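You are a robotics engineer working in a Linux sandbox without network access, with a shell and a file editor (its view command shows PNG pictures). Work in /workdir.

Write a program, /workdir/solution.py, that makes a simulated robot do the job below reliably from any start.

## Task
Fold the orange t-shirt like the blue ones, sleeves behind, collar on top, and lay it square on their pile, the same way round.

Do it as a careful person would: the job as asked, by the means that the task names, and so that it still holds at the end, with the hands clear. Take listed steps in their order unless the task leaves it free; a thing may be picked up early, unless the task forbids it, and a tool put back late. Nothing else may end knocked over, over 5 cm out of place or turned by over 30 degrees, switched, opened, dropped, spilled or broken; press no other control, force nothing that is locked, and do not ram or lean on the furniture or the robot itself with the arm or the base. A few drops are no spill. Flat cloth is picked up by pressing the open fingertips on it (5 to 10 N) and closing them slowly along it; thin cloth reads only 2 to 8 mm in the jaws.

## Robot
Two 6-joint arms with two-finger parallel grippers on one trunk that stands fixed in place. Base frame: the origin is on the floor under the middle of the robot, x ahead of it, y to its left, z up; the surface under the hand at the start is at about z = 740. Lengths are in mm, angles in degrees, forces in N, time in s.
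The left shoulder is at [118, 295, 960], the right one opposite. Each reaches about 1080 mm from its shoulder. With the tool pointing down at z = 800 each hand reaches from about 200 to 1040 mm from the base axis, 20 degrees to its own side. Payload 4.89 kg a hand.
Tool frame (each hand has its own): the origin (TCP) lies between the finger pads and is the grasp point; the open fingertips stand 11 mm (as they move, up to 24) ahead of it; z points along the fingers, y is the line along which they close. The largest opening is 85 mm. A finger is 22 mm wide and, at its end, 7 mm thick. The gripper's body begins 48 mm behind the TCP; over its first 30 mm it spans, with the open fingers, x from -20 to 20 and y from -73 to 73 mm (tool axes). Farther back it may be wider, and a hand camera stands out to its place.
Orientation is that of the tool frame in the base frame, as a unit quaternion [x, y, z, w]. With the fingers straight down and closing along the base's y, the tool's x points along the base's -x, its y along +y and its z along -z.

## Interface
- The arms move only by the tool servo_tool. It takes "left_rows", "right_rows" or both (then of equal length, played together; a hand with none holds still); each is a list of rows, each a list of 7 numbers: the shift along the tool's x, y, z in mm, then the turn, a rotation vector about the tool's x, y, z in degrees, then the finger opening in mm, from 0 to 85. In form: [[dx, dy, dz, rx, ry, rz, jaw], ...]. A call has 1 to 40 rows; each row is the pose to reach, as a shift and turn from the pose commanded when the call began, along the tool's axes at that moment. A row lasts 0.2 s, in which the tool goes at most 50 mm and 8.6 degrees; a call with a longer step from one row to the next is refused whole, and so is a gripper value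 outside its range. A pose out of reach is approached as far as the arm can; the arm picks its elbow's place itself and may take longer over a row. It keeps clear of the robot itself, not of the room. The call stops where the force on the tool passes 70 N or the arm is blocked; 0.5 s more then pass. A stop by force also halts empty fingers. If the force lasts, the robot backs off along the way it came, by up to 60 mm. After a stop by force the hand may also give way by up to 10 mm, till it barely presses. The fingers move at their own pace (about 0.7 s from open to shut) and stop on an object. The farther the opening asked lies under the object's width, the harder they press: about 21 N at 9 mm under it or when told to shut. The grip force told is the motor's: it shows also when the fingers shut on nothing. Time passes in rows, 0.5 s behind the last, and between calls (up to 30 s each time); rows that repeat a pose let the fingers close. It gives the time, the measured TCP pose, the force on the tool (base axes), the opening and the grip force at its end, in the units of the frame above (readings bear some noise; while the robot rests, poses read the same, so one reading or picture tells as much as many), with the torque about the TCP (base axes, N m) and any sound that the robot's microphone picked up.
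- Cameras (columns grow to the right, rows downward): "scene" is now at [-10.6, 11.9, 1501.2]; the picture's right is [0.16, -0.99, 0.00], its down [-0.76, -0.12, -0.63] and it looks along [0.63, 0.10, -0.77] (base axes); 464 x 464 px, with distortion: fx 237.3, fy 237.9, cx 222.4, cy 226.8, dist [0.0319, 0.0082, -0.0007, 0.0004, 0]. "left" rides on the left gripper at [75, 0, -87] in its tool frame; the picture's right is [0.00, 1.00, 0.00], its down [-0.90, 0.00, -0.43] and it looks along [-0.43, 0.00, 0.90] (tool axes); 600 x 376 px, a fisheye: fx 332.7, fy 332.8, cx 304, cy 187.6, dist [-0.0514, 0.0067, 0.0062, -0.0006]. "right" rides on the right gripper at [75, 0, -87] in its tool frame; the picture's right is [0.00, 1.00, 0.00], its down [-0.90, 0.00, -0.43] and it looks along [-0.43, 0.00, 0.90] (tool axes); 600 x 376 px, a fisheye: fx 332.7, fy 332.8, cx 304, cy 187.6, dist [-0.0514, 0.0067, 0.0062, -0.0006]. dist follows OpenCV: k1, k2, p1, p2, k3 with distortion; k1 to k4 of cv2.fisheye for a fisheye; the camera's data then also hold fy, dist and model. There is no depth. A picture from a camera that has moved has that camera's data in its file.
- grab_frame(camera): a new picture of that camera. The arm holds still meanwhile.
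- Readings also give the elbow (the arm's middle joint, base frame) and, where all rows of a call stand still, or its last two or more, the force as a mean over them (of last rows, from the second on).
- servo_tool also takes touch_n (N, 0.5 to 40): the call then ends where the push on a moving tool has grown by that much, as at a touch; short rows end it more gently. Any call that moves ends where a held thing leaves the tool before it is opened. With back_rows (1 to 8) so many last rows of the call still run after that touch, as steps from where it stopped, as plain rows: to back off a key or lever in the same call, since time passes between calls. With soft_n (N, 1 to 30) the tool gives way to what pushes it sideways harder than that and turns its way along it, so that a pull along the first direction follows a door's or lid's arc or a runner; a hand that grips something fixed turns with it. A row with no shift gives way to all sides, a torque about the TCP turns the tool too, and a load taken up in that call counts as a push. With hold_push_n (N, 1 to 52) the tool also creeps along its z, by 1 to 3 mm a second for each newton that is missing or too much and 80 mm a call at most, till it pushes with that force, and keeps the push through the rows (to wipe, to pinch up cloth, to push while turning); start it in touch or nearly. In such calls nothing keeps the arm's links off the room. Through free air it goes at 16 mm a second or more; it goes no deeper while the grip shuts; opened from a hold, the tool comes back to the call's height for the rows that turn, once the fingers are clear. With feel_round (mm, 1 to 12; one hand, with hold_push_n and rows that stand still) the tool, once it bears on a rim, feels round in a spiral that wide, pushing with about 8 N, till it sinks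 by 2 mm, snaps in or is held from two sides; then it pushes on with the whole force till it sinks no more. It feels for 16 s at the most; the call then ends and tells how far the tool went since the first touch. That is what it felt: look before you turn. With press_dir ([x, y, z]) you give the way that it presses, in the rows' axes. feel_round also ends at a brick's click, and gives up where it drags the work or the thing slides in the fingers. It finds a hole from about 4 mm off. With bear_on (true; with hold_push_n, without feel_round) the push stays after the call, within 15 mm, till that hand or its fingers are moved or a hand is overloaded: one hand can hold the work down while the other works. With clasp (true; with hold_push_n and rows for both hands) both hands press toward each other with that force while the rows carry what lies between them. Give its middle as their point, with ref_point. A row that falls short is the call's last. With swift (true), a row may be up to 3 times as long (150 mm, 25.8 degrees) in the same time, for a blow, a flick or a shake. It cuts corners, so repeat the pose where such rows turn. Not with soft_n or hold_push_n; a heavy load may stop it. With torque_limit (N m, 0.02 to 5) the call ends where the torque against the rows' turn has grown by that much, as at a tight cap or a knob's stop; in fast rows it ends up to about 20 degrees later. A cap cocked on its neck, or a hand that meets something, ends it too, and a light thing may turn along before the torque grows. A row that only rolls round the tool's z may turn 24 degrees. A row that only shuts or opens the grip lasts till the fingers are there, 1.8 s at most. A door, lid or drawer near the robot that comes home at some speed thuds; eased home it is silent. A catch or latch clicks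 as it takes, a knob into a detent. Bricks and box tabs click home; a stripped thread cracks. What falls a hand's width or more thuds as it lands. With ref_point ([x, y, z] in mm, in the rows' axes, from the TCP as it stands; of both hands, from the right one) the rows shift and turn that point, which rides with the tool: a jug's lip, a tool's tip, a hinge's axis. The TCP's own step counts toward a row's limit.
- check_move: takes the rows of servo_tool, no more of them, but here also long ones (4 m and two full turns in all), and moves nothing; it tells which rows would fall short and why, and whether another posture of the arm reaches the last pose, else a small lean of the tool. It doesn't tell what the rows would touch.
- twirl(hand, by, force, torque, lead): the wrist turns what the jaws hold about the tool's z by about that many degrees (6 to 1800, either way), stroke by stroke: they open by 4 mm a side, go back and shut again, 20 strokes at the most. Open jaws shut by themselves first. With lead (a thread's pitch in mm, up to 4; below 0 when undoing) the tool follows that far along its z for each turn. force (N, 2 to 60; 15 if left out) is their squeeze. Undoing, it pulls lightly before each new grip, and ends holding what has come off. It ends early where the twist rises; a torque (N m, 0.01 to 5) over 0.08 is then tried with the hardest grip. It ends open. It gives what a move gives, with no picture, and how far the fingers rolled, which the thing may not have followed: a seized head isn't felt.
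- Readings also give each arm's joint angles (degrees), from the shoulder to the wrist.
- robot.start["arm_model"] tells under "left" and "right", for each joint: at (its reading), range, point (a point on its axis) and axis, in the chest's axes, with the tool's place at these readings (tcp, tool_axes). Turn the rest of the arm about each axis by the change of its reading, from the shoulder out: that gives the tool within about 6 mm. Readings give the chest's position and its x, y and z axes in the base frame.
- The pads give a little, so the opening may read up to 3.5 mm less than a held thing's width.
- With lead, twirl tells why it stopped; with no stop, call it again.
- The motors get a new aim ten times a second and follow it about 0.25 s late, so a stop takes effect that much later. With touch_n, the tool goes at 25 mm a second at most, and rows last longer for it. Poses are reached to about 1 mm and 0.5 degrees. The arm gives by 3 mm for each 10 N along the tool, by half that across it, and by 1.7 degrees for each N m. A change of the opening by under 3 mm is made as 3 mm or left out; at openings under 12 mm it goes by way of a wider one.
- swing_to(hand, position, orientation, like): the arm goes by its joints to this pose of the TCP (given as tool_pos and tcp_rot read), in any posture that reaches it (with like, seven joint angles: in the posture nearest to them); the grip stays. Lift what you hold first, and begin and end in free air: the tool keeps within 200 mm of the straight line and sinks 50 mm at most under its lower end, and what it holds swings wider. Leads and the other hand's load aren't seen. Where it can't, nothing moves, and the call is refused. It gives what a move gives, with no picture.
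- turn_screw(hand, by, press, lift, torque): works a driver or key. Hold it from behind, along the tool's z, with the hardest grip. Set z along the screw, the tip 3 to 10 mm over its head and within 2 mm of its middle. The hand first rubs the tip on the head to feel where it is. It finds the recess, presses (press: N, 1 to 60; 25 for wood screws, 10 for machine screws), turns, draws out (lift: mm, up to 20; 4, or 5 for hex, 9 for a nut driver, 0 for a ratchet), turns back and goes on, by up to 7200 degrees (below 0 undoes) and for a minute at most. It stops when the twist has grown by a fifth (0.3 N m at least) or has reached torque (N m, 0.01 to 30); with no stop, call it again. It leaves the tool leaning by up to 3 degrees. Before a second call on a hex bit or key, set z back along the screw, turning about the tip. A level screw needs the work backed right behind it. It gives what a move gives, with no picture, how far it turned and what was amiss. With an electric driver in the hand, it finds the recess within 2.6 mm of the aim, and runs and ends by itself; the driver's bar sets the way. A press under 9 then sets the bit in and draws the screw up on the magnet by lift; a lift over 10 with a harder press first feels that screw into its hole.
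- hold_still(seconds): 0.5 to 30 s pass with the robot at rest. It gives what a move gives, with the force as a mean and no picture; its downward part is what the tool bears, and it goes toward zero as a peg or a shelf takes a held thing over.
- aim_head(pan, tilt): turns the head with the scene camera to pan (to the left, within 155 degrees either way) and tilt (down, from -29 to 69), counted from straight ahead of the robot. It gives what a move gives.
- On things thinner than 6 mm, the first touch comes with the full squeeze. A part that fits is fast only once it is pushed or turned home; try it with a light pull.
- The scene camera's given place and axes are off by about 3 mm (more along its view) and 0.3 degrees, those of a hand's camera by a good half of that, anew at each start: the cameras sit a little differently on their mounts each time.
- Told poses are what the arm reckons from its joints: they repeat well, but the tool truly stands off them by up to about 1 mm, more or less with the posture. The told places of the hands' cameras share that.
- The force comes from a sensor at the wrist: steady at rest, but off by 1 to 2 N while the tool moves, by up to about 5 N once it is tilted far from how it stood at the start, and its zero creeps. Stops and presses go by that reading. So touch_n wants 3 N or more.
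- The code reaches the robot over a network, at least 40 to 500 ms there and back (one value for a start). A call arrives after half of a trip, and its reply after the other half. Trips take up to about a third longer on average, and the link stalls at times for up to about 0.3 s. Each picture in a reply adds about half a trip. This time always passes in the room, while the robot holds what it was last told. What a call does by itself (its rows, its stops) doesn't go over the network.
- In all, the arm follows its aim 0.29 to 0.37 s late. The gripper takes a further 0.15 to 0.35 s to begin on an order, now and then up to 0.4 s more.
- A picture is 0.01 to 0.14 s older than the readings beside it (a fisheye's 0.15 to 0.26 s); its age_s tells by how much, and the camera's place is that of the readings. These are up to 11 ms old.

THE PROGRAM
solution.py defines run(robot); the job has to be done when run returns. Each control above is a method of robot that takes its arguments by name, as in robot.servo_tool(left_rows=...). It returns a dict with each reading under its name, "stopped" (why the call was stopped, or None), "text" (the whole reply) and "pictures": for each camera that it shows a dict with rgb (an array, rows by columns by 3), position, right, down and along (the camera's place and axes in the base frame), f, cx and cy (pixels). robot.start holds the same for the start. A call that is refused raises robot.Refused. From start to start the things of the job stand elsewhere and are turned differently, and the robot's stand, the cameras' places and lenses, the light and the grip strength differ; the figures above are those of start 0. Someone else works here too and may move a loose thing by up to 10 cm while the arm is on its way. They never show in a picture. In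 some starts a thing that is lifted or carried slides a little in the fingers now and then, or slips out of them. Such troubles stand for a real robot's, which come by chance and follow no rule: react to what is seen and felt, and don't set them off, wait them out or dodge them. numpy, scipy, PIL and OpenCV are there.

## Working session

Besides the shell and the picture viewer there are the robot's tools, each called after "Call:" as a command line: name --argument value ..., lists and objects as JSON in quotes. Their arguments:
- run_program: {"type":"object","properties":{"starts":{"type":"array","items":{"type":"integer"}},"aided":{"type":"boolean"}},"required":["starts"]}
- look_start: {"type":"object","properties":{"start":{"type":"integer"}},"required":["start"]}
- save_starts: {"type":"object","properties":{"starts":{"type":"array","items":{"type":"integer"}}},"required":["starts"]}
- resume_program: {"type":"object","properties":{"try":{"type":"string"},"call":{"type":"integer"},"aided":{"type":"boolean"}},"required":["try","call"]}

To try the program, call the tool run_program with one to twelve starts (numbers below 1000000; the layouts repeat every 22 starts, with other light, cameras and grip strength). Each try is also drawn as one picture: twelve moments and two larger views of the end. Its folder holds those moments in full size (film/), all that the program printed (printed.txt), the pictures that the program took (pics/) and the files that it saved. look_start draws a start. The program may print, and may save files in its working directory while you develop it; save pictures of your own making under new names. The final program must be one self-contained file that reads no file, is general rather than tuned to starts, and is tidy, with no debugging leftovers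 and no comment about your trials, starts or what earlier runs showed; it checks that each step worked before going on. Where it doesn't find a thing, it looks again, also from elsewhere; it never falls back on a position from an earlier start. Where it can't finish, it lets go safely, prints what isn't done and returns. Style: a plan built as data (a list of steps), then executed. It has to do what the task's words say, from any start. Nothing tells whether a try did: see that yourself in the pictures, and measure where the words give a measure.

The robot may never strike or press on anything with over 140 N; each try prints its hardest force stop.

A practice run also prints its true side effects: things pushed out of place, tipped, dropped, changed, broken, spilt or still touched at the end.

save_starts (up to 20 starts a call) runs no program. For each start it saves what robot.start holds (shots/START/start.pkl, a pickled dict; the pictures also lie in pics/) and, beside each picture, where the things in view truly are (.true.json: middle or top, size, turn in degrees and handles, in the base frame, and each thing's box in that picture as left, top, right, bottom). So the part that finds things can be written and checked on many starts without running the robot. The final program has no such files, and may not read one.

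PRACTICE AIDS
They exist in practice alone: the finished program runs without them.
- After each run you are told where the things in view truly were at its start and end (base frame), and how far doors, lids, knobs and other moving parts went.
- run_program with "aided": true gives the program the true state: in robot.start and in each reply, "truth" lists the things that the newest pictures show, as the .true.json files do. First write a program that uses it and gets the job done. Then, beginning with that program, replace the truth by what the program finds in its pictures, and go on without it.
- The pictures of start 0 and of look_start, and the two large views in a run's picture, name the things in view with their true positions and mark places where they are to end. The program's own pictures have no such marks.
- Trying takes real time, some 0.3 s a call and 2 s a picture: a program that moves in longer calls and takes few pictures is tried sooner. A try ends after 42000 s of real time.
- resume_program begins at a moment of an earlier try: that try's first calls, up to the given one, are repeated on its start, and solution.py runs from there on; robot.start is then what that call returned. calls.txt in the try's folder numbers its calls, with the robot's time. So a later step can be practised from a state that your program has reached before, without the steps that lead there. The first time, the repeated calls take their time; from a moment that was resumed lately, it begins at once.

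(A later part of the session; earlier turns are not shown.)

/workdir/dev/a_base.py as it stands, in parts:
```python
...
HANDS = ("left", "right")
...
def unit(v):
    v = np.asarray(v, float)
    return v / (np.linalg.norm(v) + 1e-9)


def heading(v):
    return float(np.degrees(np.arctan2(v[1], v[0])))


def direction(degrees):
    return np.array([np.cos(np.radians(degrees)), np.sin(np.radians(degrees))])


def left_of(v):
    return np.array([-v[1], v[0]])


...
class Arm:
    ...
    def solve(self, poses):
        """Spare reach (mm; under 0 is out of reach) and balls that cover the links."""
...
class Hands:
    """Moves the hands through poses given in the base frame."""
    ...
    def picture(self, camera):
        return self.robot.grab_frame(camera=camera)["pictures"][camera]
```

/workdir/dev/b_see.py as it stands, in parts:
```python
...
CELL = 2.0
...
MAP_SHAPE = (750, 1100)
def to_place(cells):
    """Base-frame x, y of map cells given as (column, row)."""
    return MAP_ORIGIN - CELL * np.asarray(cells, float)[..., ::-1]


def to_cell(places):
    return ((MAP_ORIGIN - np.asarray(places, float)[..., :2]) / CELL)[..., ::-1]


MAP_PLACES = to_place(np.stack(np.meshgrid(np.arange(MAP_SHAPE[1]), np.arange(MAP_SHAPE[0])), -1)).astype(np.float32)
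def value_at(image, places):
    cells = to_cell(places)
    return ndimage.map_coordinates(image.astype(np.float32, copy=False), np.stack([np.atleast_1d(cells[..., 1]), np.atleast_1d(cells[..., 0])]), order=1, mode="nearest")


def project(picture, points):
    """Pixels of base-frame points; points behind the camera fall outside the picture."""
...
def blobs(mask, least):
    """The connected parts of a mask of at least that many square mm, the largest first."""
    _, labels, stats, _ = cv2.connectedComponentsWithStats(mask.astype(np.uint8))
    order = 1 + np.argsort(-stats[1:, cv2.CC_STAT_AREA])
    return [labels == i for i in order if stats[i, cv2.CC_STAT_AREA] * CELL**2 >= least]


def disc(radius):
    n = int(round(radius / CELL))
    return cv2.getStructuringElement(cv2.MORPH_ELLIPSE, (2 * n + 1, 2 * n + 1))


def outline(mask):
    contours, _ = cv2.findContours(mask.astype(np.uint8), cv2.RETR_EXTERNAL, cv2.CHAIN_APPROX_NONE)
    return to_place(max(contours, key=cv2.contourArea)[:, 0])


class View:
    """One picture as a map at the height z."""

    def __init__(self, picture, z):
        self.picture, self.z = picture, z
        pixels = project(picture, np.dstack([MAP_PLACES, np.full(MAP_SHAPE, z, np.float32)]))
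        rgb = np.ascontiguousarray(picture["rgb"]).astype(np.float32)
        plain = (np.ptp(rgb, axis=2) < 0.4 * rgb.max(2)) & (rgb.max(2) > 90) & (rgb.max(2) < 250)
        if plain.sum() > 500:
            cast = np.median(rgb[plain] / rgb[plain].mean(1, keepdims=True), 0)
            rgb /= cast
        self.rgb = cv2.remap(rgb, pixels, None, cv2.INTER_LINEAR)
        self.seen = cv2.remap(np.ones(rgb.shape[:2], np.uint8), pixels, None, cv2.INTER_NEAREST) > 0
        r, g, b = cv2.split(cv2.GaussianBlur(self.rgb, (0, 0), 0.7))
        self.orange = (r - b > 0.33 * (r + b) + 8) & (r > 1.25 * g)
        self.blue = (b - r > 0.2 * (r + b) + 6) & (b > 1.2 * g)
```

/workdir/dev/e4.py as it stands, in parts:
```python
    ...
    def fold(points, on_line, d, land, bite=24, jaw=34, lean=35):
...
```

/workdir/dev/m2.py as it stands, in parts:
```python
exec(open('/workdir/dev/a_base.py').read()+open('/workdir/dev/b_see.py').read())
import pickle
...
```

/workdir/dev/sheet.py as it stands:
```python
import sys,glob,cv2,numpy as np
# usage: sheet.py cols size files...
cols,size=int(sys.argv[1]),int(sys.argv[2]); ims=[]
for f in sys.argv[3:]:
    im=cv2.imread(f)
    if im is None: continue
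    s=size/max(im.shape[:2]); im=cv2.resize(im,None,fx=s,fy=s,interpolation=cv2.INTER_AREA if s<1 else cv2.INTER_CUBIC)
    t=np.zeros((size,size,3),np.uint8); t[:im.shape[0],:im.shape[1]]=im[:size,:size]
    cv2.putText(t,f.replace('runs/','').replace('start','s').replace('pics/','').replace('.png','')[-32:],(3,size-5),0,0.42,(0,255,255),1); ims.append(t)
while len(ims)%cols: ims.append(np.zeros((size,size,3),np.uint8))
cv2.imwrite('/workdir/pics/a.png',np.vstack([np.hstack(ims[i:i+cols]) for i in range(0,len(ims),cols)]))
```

View /workdir/pics/a.png

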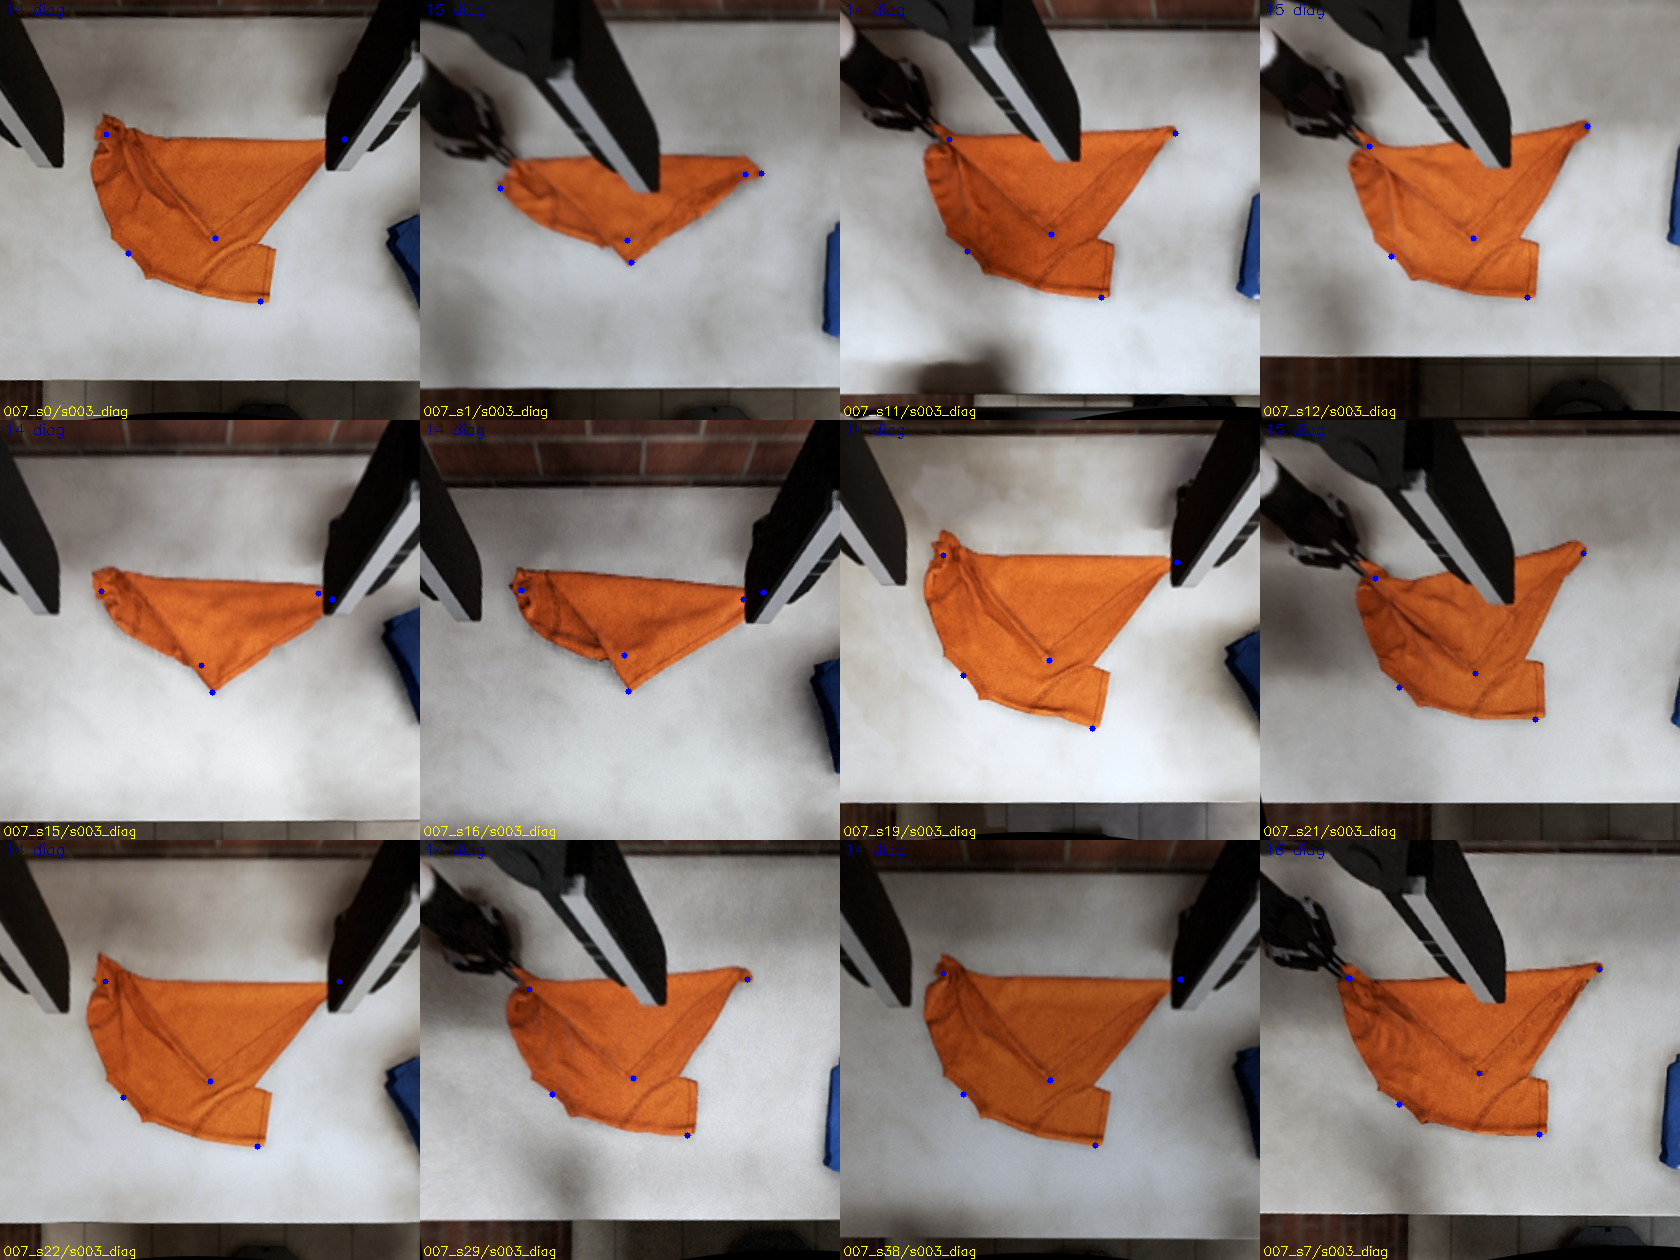

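```bash
cd /workdir; python3 dev/sheet.py 4 380 runs/007_start{0,22,38,19}/s*_side.png runs/007_start{7,29,12,11}/s*_sleeves.png runs/007_start{7,29,12,11}/s*_shoulders.png
```

```text
(no output)
```

View /workdir/pics/a.png

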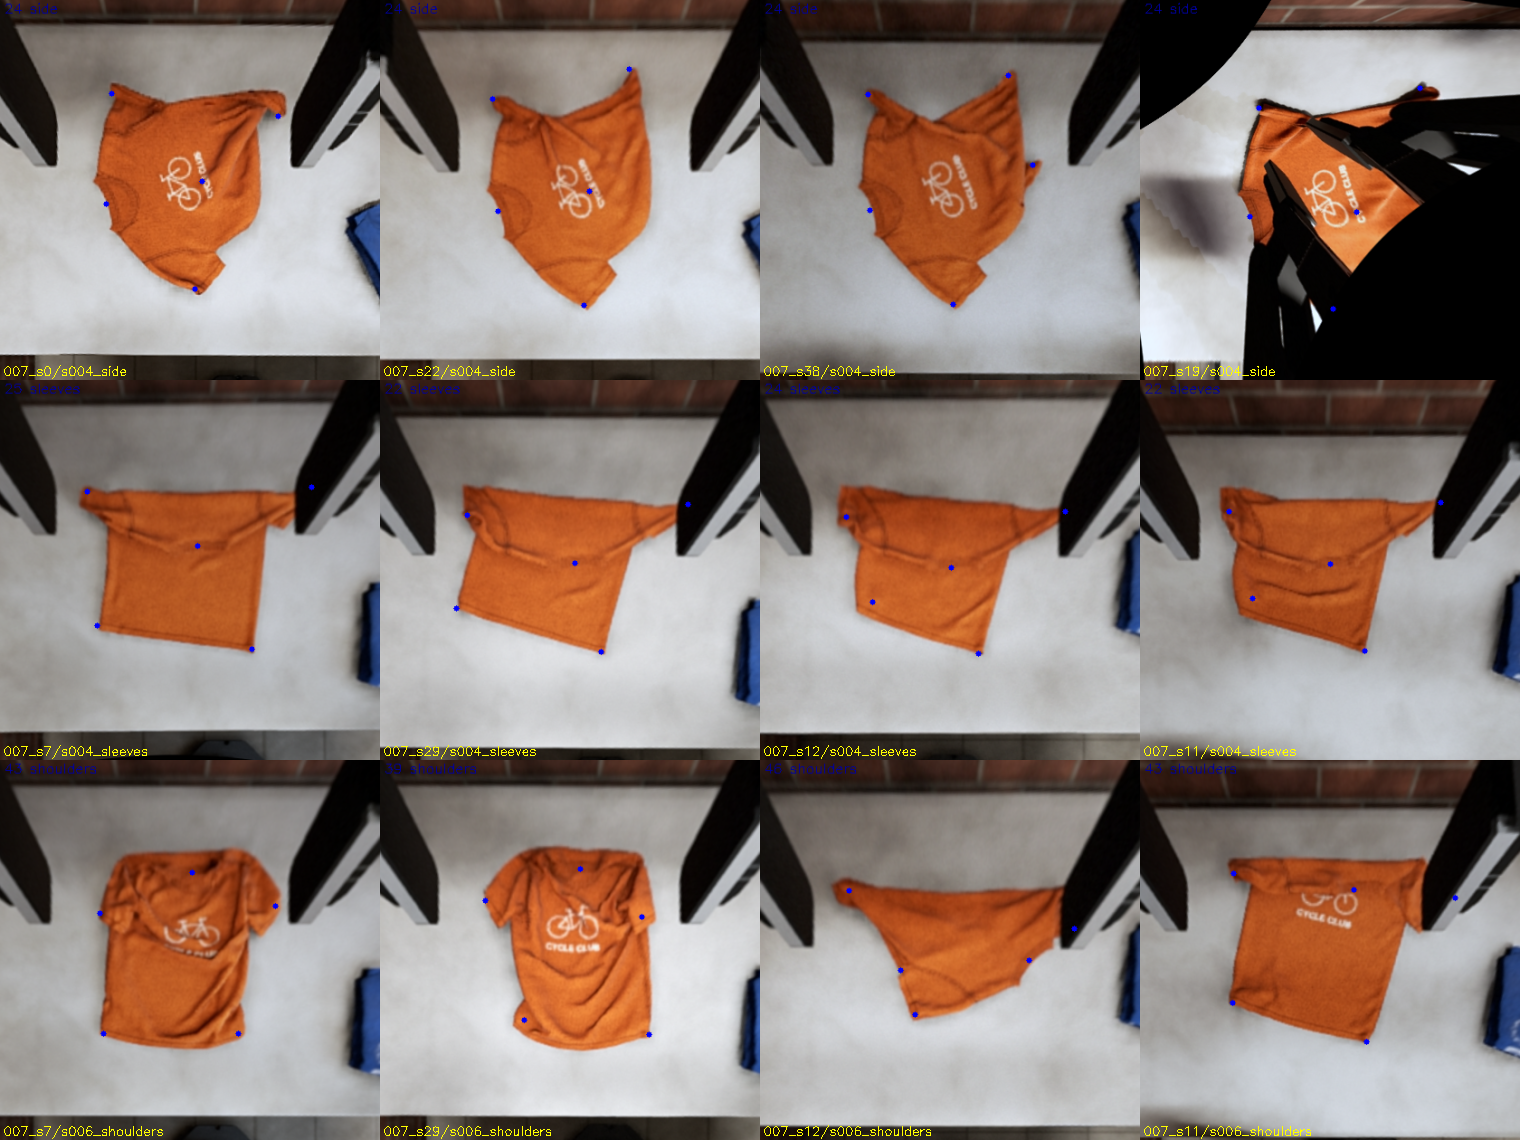

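```bash
cd /workdir; python3 - <<'E'
import cv2,glob,numpy as np
ims=[]
for s in (0,22,38,19,7,29,12,21,11,1,15,16):
    a=cv2.imread(glob.glob(f'runs/007_start{s}/s*_one.png')[0])[140:280,70:350]; h=cv2.imread(glob.glob(f'runs/007_start{s}/s*_heap.png')[0])[140:280,140:280]
    im=cv2.resize(np.hstack([h,a]),None,fx=1.3,fy=1.3,interpolation=cv2.INTER_CUBIC); cv2.putText(im,str(s),(3,14),0,0.5,(255,0,0),1); ims.append(im)
cv2.imwrite('pics/a.png',np.vstack([np.hstack(ims[i:i+3]) for i in range(0,12,3)]))
E
for s in 0 22 7 1 15 16; do grep -A1 -E "^#(2|7) " runs/007_start$s/log.txt | grep truth | cut -c1-150;  grep -E "^#(4|9) " runs/007_start$s/log.txt; done
```

```text
     truth [[492, 127, 742], [569, 96, 745], [582, 40, 741], [497, 199, 741]] [675.0, 127.0, 749.0] 0.18 828.0
     truth [[678, 349, 742], [615, 129, 742], [651, 160, 741], [661, 547, 845]] [681.0, 352.0, 742.0] 0.34 868.0
#4 65s t=7.0 n=2 l[480,193,766] F[-0.8,1.7,13.9] w4.9 
#9 478s t=23.7 n=2 r[629,140,767] F[-2.0,0.4,9.2] w4.9 
     truth [[492, 127, 742], [569, 95, 745], [582, 40, 741], [497, 199, 741]] [675.0, 126.0, 749.0] 0.18 828.0
     truth [[655, 373, 741], [621, 132, 742], [668, 186, 741], [658, 547, 845]] [684.0, 383.0, 742.0] 0.37 868.0
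#4 72s t=7.1 n=2 l[480,193,766] F[0.0,2.2,11.8] w4.7 
#9 486s t=24.9 n=2 r[630,139,766] F[0.3,0.7,7.1] w2.9 
     truth [[449, 63, 742], [529, 42, 745], [549, -11, 741], [445, 136, 741]] [630.0, 87.0, 749.0] 0.18 828.0
     truth [[633, 321, 741], [577, 79, 743], [620, 122, 741], [614, 493, 845]] [659.0, 318.0, 742.0] 0.34 870.0
#4 157s t=10.7 n=2 l[427,130,765] F[0.1,-0.2,11.6] w5.7 
#9 505s t=28.6 n=2 r[587,86,766] F[-0.5,1.4,8.7] w3.4 
     truth [[416, -103, 742], [484, -150, 745], [485, -207, 741], [436, -34, 741]] [594.0, -143.0, 749.0] 0.18 828.0
     truth [[574, 74, 745], [530, -188, 746], [550, -151, 741], [553, 276, 794]] [610.0, 27.0, 742.0] 0.35 860.0
#4 191s t=10.8 n=2 l[413,-38,767] F[0.8,1.2,9.7] w4.1 
#9 464s t=23.8 n=2 r[543,-168,767] F[0.5,-0.8,10.7] w3.3 
     truth [[476, -83, 742], [548, -125, 745], [553, -181, 741], [490, -13, 741]] [657.0, -108.0, 749.0] 0.18 828.0
     truth [[700, 138, 743], [571, 9, 742], [629, 14, 746], [640, 379, 838]] [681.0, 186.0, 742.0] 0.3 869.0
#4 57s t=6.4 n=2 l[478,-15,766] F[-0.5,-1.7,10.7] w5.8 
#9 411s t=20.4 n=2 r[607,2,767] F[-1.3,-1.5,8.7] w4.0 
     truth [[535, 27, 742], [606, -16, 745], [611, -72, 741], [551, 97, 741]] [715.0, -1.0, 749.0] 0.18 828.0
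     truth [[724, 263, 741], [660, 49, 749], [689, 80, 741], [702, 457, 844]] [726.0, 272.0, 747.0] 0.35 868.0
#4 92s t=7.3 n=2 l[533,96,766] F[-0.4,0.3,8.9] w4.5 
#9 502s t=23.9 n=2 r[686,62,767] F[-1.7,0.4,9.1] w6.6 
```

View /workdir/pics/a.png

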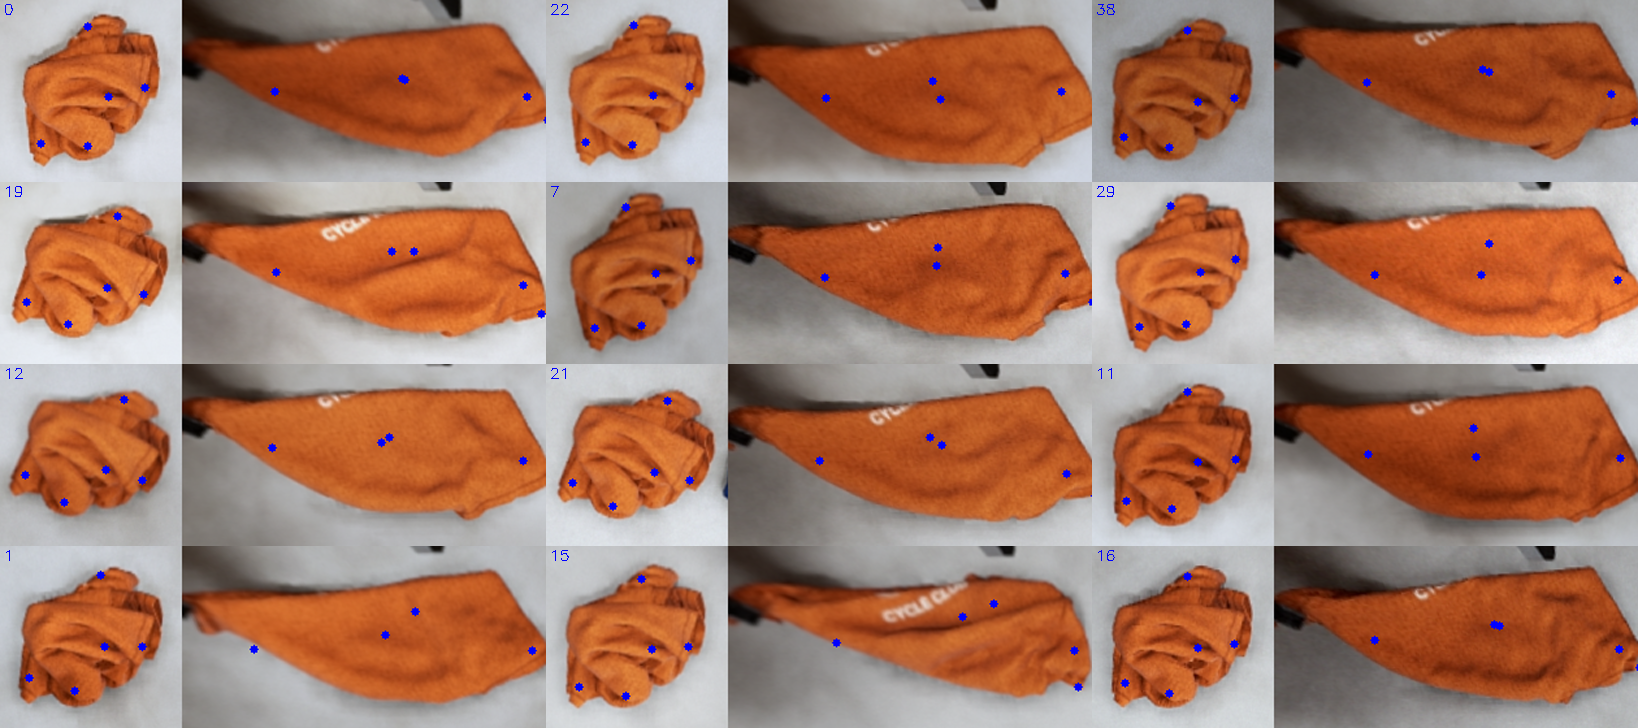

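```bash
cd /workdir
python3 - <<'E'
import re
s=open('dev/b_see.py').read()
s=s[:s.index('def outline(mask)')]+'''def outline(mask):
    """The border of a mask, anticlockwise, as places 2 mm apart."""
    contours, _ = cv2.findContours(mask.astype(np.uint8), cv2.RETR_EXTERNAL, cv2.CHAIN_APPROX_NONE)
    ring = ndimage.gaussian_filter1d(to_place(max(contours, key=cv2.contourArea)[:, 0]), 1.5, axis=0, mode="wrap")
    return resample(np.vstack([ring, ring[:1]]), 2.0)


def resample(line, step):
    run = np.r_[0, np.cumsum(np.linalg.norm(np.diff(line, axis=0), axis=1))]
    at = np.arange(0, run[-1], step)
    return np.column_stack([np.interp(at, run, column) for column in np.transpose(line)])


class Frame:
    """A place on the table with a direction, and the size of a rectangle about it."""

    def __init__(self, origin, ahead, size=(0.0, 0.0)):
        self.origin, self.ahead, self.size = np.array(origin, float), unit(ahead), np.array(size, float)
        self.left = left_of(self.ahead)
        self.axes = np.array([self.ahead, self.left])

    def local(self, places):
        return (np.asarray(places)[..., :2] - self.origin) @ self.axes.T

    def place(self, local):
        return self.origin + np.asarray(local, float) @ self.axes

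    def depth(self, places):
        """How far places lie inside the rectangle."""
        return np.min(self.size / 2 - abs(self.local(places)), axis=-1)

    def corners(self):
        return self.place(self.size / 2 * [(1, 1), (1, -1), (-1, -1), (-1, 1)])

    def between(self, low, high):
        return Frame(self.place(np.add(low, high) / 2), self.ahead, np.subtract(high, low))


class View:
    """One picture as a map at the height z; `balls` are the parts of the robot that may hide it."""

    def __init__(self, picture, z, balls=None):
        points = np.dstack([MAP_PLACES, np.full(MAP_SHAPE, z, np.float32)])
        pixels = project(picture, points)
        rgb = np.ascontiguousarray(picture["rgb"]).astype(np.float32)
        plain = (np.ptp(rgb, axis=2) < 0.4 * rgb.max(2)) & (rgb.max(2) > 90) & (rgb.max(2) < 250)
        if plain.sum() > 500:
            rgb /= np.median(rgb[plain] / rgb[plain].mean(1, keepdims=True), 0)
        self.rgb = cv2.remap(rgb, pixels, None, cv2.INTER_LINEAR, borderMode=cv2.BORDER_REPLICATE)
        self.seen = cv2.remap(np.ones(rgb.shape[:2], np.uint8), pixels, None, cv2.INTER_NEAREST) > 0
        if balls is not None:
            self.seen &= ~self.hidden(points[2::5, 2::5] - picture["position"], balls[0] - picture["position"], balls[1])
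        r, g, b = cv2.split(cv2.GaussianBlur(self.rgb, (0, 0), 0.7))
        self.grey = (r + g + b) / 3
        self.warmth = (r - b) / (r + b + 20)
        self.orange = self.seen & (self.warmth > 0.29) & (r > 1.2 * g)
        self.blue = self.seen & (self.warmth < -0.16) & (b > 1.2 * g)

    @staticmethod
    def hidden(rays, centres, radii):
        away = np.linalg.norm(centres, axis=1)
        clear = away > radii + 25
        rays = rays / np.linalg.norm(rays, axis=2, keepdims=True)
        hit = (rays @ centres[clear].T > np.sqrt(away[clear] ** 2 - radii[clear] ** 2)).any(2)
        return cv2.resize(hit.astype(np.uint8), MAP_SHAPE[::-1], interpolation=cv2.INTER_NEAREST) > 0


def grown(mask, radius):
    return cv2.dilate(mask.astype(np.uint8), disc(radius)) > 0


def solid(mask, radius):
    """A mask with its gaps and holes filled."""
    return ndimage.binary_fill_holes(cv2.morphologyEx(mask.astype(np.uint8), cv2.MORPH_CLOSE, disc(radius)))


def garment(view, colour):
    """The patch of that colour which is most like a garment on a plain table, or None."""
    best, found = 0.0, None
    for patch in blobs(cv2.morphologyEx(colour.astype(np.uint8), cv2.MORPH_OPEN, disc(6)), 12000)[:12]:
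        ring = grown(patch, 50) & ~grown(patch, 20) & view.seen
        score = np.mean(abs(view.warmth[ring]) < 0.1) * np.median(abs(view.warmth[patch])) if ring.any() else 0.0
        if score > max(best, 0.15):
            best, found = score, solid(patch, 20)
    return found


def find_table(view, garments):
    """The table's rectangle: on each side of the garments, the first long straight edge."""
    usable = (~grown(~view.seen, 12) & ~grown(garments, 30)).astype(np.float32)
    shade = cv2.GaussianBlur(np.log(view.grey + 10), (0, 0), 2.0)
    slope = -np.dstack(np.gradient(shade)) * usable[..., None]
    middle = MAP_PLACES[garments].mean(0)
    near = (np.linalg.norm(MAP_PLACES - middle, axis=2) < 650) & (np.linalg.norm(slope, axis=2) > 0.006)
    places, slopes = MAP_PLACES[near] - middle, np.clip(slope[near], -0.05, 0.05)

    def sharpness(angle):
        return np.sum(np.bincount(((places @ direction(angle) + 700) / 6).astype(int), slopes @ direction(angle)) ** 2)

    frame = Frame(middle, direction(max(np.arange(-60, 60.1, 0.5), key=sharpness)))

    def edge(way, low, high):
        steps = np.arange(40.0, 1300.0, CELL)
        grid = middle + steps[:, None, None] * way + np.arange(low, high, 10.0)[:, None] * left_of(way)
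        known = value_at(usable, grid) > 0.9
        change = abs(np.ma.median(np.ma.array(value_at(slope @ way, grid), mask=~known), axis=1).filled(0))
        change[known.sum(1) < 12] = 0
        hits = np.nonzero(change > 0.008)[0]
        if len(hits) == 0:
            return steps[np.nonzero(known.sum(1) >= 12)[0].max(initial=0)]
        return steps[hits[0] + np.argmax(change[hits[0]:hits[0] + 8])]

    far, close = edge(frame.ahead, -500, 500), edge(-frame.ahead, -500, 500)
    left, right = edge(frame.left, 30 - far, close - 30), edge(-frame.left, 30 - close, far - 30)
    return frame.between((-close, -right), (far, left))


def fit_rectangle(border):
    """The rectangle along whose sides most of an outline runs."""
    centre, size, angle = cv2.minAreaRect(border.astype(np.float32))

    def frame(v):
        return Frame(v[:2], direction(v[2]), v[3:])

    guess = np.r_[centre, angle, np.array(size) - 10]
    return frame(optimize.least_squares(lambda v: frame(v).depth(border), guess, loss="soft_l1", f_scale=2.0).x)


def folded_frame(view, mask, colour):
    """The rectangle of a folded shirt, pointing to its collar: away from the print, which lies by the fold."""
    box = fit_rectangle(outline(mask))
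    inner = box.depth(MAP_PLACES) > 14
    pale = np.minimum.reduce(view.rgb, axis=2)
    ink = np.clip(pale[inner] - 1.4 * np.median(pale[inner & colour]) - 10, 0, None)
    if ink.sum() < 500:
        return None
    offset = box.local(np.average(MAP_PLACES[inner], axis=0, weights=ink))
    if abs(offset[0]) > abs(offset[1]):
        return Frame(box.origin, -np.sign(offset[0]) * box.ahead, box.size)
    return Frame(box.origin, -np.sign(offset[1]) * box.left, box.size[::-1])


'''
open('dev/b_see.py','w').write(s)
E
cat > /tmp/v.py <<'E'
import sys,pickle,json,time
exec(open('dev/a_base.py').read()+open('dev/b_see.py').read())
ims=[]
def one(name,p,balls,truth):
    t0=time.time()
    v=View(p,740,balls); v.seen&=MAP_PLACES[...,0]>170
    ho,pi=garment(v,v.orange&v.seen),garment(v,v.blue&v.seen)
    if ho is None or pi is None: print(name,'missing',ho is None,pi is None); return
    T=find_table(v,ho|pi)
    v2=View(p,770,balls); m=garment(v2,v2.blue&(MAP_PLACES[...,0]>170)); P=folded_frame(v2,m,v2.blue)
    tr=[t for t in truth if 'blue' in t['name']]; c=np.mean([t['centre'][:2] for t in tr],0); yaw=np.mean([t.get('yaw',t.get('yaw_deg',0)) for t in tr])
    print(name,T.origin.round(),round(heading(T.ahead),1),T.size.round(),'pile',None if P is None else ((P.origin-c).round(),round(heading(P.ahead)),P.size.round()),round(yaw+90),round(time.time()-t0,1))
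    im=np.clip(v.rgb,0,255).astype('u1')[:,:,::-1].copy(); im[~v.seen]//=3
    cv2.polylines(im,[to_cell(T.corners()).astype('i4')],True,(0,255,0),2)
    ims.append(cv2.resize(im,None,fx=.3,fy=.3,interpolation=cv2.INTER_AREA))
class R: pass
def balls(H):
    s=[H.arm[h].solve(H.at[h]) for h in HANDS]; return np.vstack([x[1][0] for x in s]),np.concatenate([x[2] for x in s])
for s in (2,4,5,8,10,14,19,32,35):
    r=R(); r.start=pickle.load(open(f'shots/{s}/start.pkl','rb')); H=Hands(r); H.at=pickle.load(open(f'runs/008_start{s}/at.pkl','rb'))
    one(s,pickle.load(open(f'runs/008_start{s}/f005.pkl','rb'))[0],balls(H),json.load(open(f'shots/{s}/pics/000_scene.true.json'))['things'])
for s in range(0,40,2):
    r=R(); r.start=pickle.load(open(f'shots/{s}/start.pkl','rb')); H=Hands(r)
    one(f's{s}',r.start['pictures']['scene'],balls(H),json.load(open(f'shots/{s}/pics/000_scene.true.json'))['things'])
while len(ims)%5: ims.append(ims[0]*0)
cv2.imwrite('pics/a.png',np.vstack([np.hstack(ims[i:i+5]) for i in range(0,len(ims),5)]))
E
python3 /tmp/v.py; head -c 600 shots/0/pics/000_scene.true.json
```

```text
2 [ 903. -101.] 0.0 [ 738. 1454.] pile (array([-5., -4.]), 25, array([217., 224.])) 24 0.5
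4 [858. -49.] 0.0 [ 768. 1468.] pile (array([  0., -10.]), 17, array([232., 218.])) 16 0.5
5 [539. -50.] -0.5 [ 704. 1440.] pile (array([-8., -2.]), 14, array([216., 214.])) 14 0.5
8 [ 606. -632.] 0.0 [ 750. 2134.] pile (array([-1.,  7.]), -3, array([216., 213.])) -4 0.6
10 [ 880. -384.] -45.0 [ 728. 1340.] pile (array([-13.,  14.]), -63, array([220., 200.])) -62 0.5
14 [1002.  -88.] 0.5 [ 736. 1446.] pile (array([-12.,   5.]), 4, array([223., 207.])) 4 0.5
19 [758. -51.] 0.0 [ 748. 1444.] pile (array([-1., -2.]), 27, array([215., 216.])) 26 0.7
32 [ 884. -395.] -45.0 [ 738. 1378.] pile (array([-3., 13.]), -63, array([222., 200.])) -62 0.5
35 [541. 101.] -0.5 [ 702. 1446.] pile (array([-5., -1.]), -26, array([219., 203.])) -26 0.7
s0 [706. 114.] -0.5 [ 744. 1460.] pile (array([-5.,  3.]), 24, array([220., 212.])) 24 0.6
s2 [ 904. -102.] 0.0 [ 738. 1456.] pile (array([-8., -5.]), 24, array([208., 221.])) 24 0.5
s4 missing True False
s6 [555. -89.] -0.5 [ 734. 1440.] pile (array([-9.,  7.]), -28, array([223., 201.])) -28 0.7
s8 [ 610. -265.] 0.0 [ 752. 1400.] pile (array([29., 40.]), 133, array([253., 129.])) -4 0.6
s10 [ 959. -309.] -45.0 [ 730. 1140.] pile (array([-10.,  16.]), -62, array([226., 201.])) -62 0.5
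s12 [ 655. -140.] 0.0 [ 740. 1446.] pile (array([-13.,  11.]), -10, array([225., 207.])) -10 0.6
s14 [1002.  -88.] 0.5 [ 734. 1446.] pile (array([-14.,   4.]), 4, array([229., 204.])) 4 0.6
s16 [715.   9.] 0.0 [ 748. 1462.] pile (array([ 1., -1.]), 13, array([224., 214.])) 12 0.6
s18 [953. 243.] 0.0 [ 730. 1066.] pile (array([-10.,   4.]), 27, array([216., 213.])) 26 0.5
s20 [564. -46.] 0.5 [ 738. 1448.] pile (array([4., 2.]), 24, array([215., 210.])) 24 0.7
s22 [709. 105.] -0.5 [ 746. 1458.] pile (array([-3., -3.]), 24, array([220., 212.])) 24 0.9
s24 [910. 118.] 0.5 [ 744. 1032.] pile (array([-2., -1.]), 26, array([213., 220.])) 24 0.6
s26 [853. -40.] 0.0 [ 736. 1444.] pile (array([-10.,   2.]), 17, array([210., 212.])) 16 0.6
s28 [ 548. -102.] 0.0 [ 708. 1450.] pile (array([ 1., -5.]), -29, array([215., 201.])) -28 0.8
s30 [ 634. -253.] 0.0 [ 698. 1344.] pile (array([37., 26.]), 132, array([232., 122.])) -4 0.7
s32 [ 898. -384.] -45.0 [ 740. 1356.] pile (array([-1., 12.]), -63, array([223., 201.])) -62 0.5
s34 [ 667. -146.] 0.0 [ 752. 1454.] pile (array([1., 5.]), -9, array([228., 209.])) -10 0.5
s36 [1015.  -94.] 0.5 [ 748. 1462.] pile (array([-6., -1.]), 4, array([232., 209.])) 4 0.5
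s38 [688.  18.] 0.0 [ 702. 1460.] pile (array([4., 3.]), 13, array([218., 210.])) 12 0.8
{"time_s": 0.0, "things": [{"name": "orange t-shirt", "centre": [573.0, 126.0, 770.0], "corners": [[459.0, 196.0, 755.0], [589.0, 21.0, 753.0], [691.0, 119.0, 746.0], [548.0, 224.0, 749.0]], "top_z": 828.0, "own_corners": [[492.0, 127.0, 742.0], [569.0, 96.0, 745.0], [582.0, 40.0, 741.0], [497.0, 199.0, 741.0]], "lies_open": 0.18, "neck": [675.0, 127.0, 749.0], "box": [188, 208, 242, 252]}, {"name": "folded blue t-shirt", "centre": [569.0, -215.0, 771.0], "size": [215.0, 244.0, 21.0], "yaw": -65.0, "tilt": 0, "foot_top_z": [761.0, 781.0], "box": [270, 214, 343, 270]}, {"name": "folded blue t-s
```

```bash
cd /workdir; cp pics/a.png pics/b.png; cat > /tmp/v2.py <<'E'
import sys,pickle,json,time
exec(open('dev/a_base.py').read()+open('dev/b_see.py').read())
c=[]
for s in range(40):
    st=pickle.load(open(f'shots/{s}/start.pkl','rb')); tr=[t for t in json.load(open(f'shots/{s}/pics/000_scene.true.json'))['things'] if 'blue' in t['name']]
    p=st['pictures']['right']; px=project(p,np.array(tr[0]['centre']))
    if 100<px[1]<290 and 100<px[0]<500: c.append((np.linalg.norm(np.array(p['position'][:2])-tr[0]['centre'][:2]),s,p,tr))
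c.sort(key=lambda x:x[0]); ims=[]
for d,s,p,tr in c[:6]:
    F=Frame(tr[0]['centre'][:2],direction(tr[0]['yaw']+90))
    g=np.stack(np.meshgrid(np.linspace(170,-170,510),np.linspace(170,-170,510),indexing='ij'),-1)
    im=cv2.remap(p['rgb'],project(p,np.dstack([F.place(g),np.full((510,510),772)])),None,cv2.INTER_CUBIC)[:,:,::-1].copy()
    for t,col in zip(tr,((0,255,0),(0,0,255))):
        G=Frame(t['centre'][:2],direction(t['yaw']+90),t['size'][1::-1]); cv2.polylines(im,[((170-F.local(G.corners()))*1.5)[:,::-1].astype('i4')],True,col,1)
    print(s,F.local(np.array(p['position'])).round(),p['position'][2],[t['size'] for t in tr]); ims.append(im)
cv2.imwrite('pics/a.png',np.vstack([np.hstack(ims[:3]),np.hstack(ims[3:6])]))
E
python3 /tmp/v2.py
```

```text
4 [-78.  10.] 1097.4 [[215.0, 244.0, 21.0], [215.0, 244.0, 21.0]]
37 [-53. 108.] 1131.4 [[215.0, 244.0, 21.0], [215.0, 244.0, 21.0]]
15 [-57. 106.] 1189.4 [[215.0, 244.0, 21.0], [215.0, 244.0, 21.0]]
31 [-125.    4.] 1150.3 [[215.0, 244.0, 21.0], [215.0, 244.0, 21.0]]
9 [-129.  -16.] 1116.3 [[215.0, 244.0, 21.0], [215.0, 244.0, 21.0]]
0 [-44. 131.] 1178.3 [[215.0, 244.0, 21.0], [215.0, 244.0, 21.0]]
```

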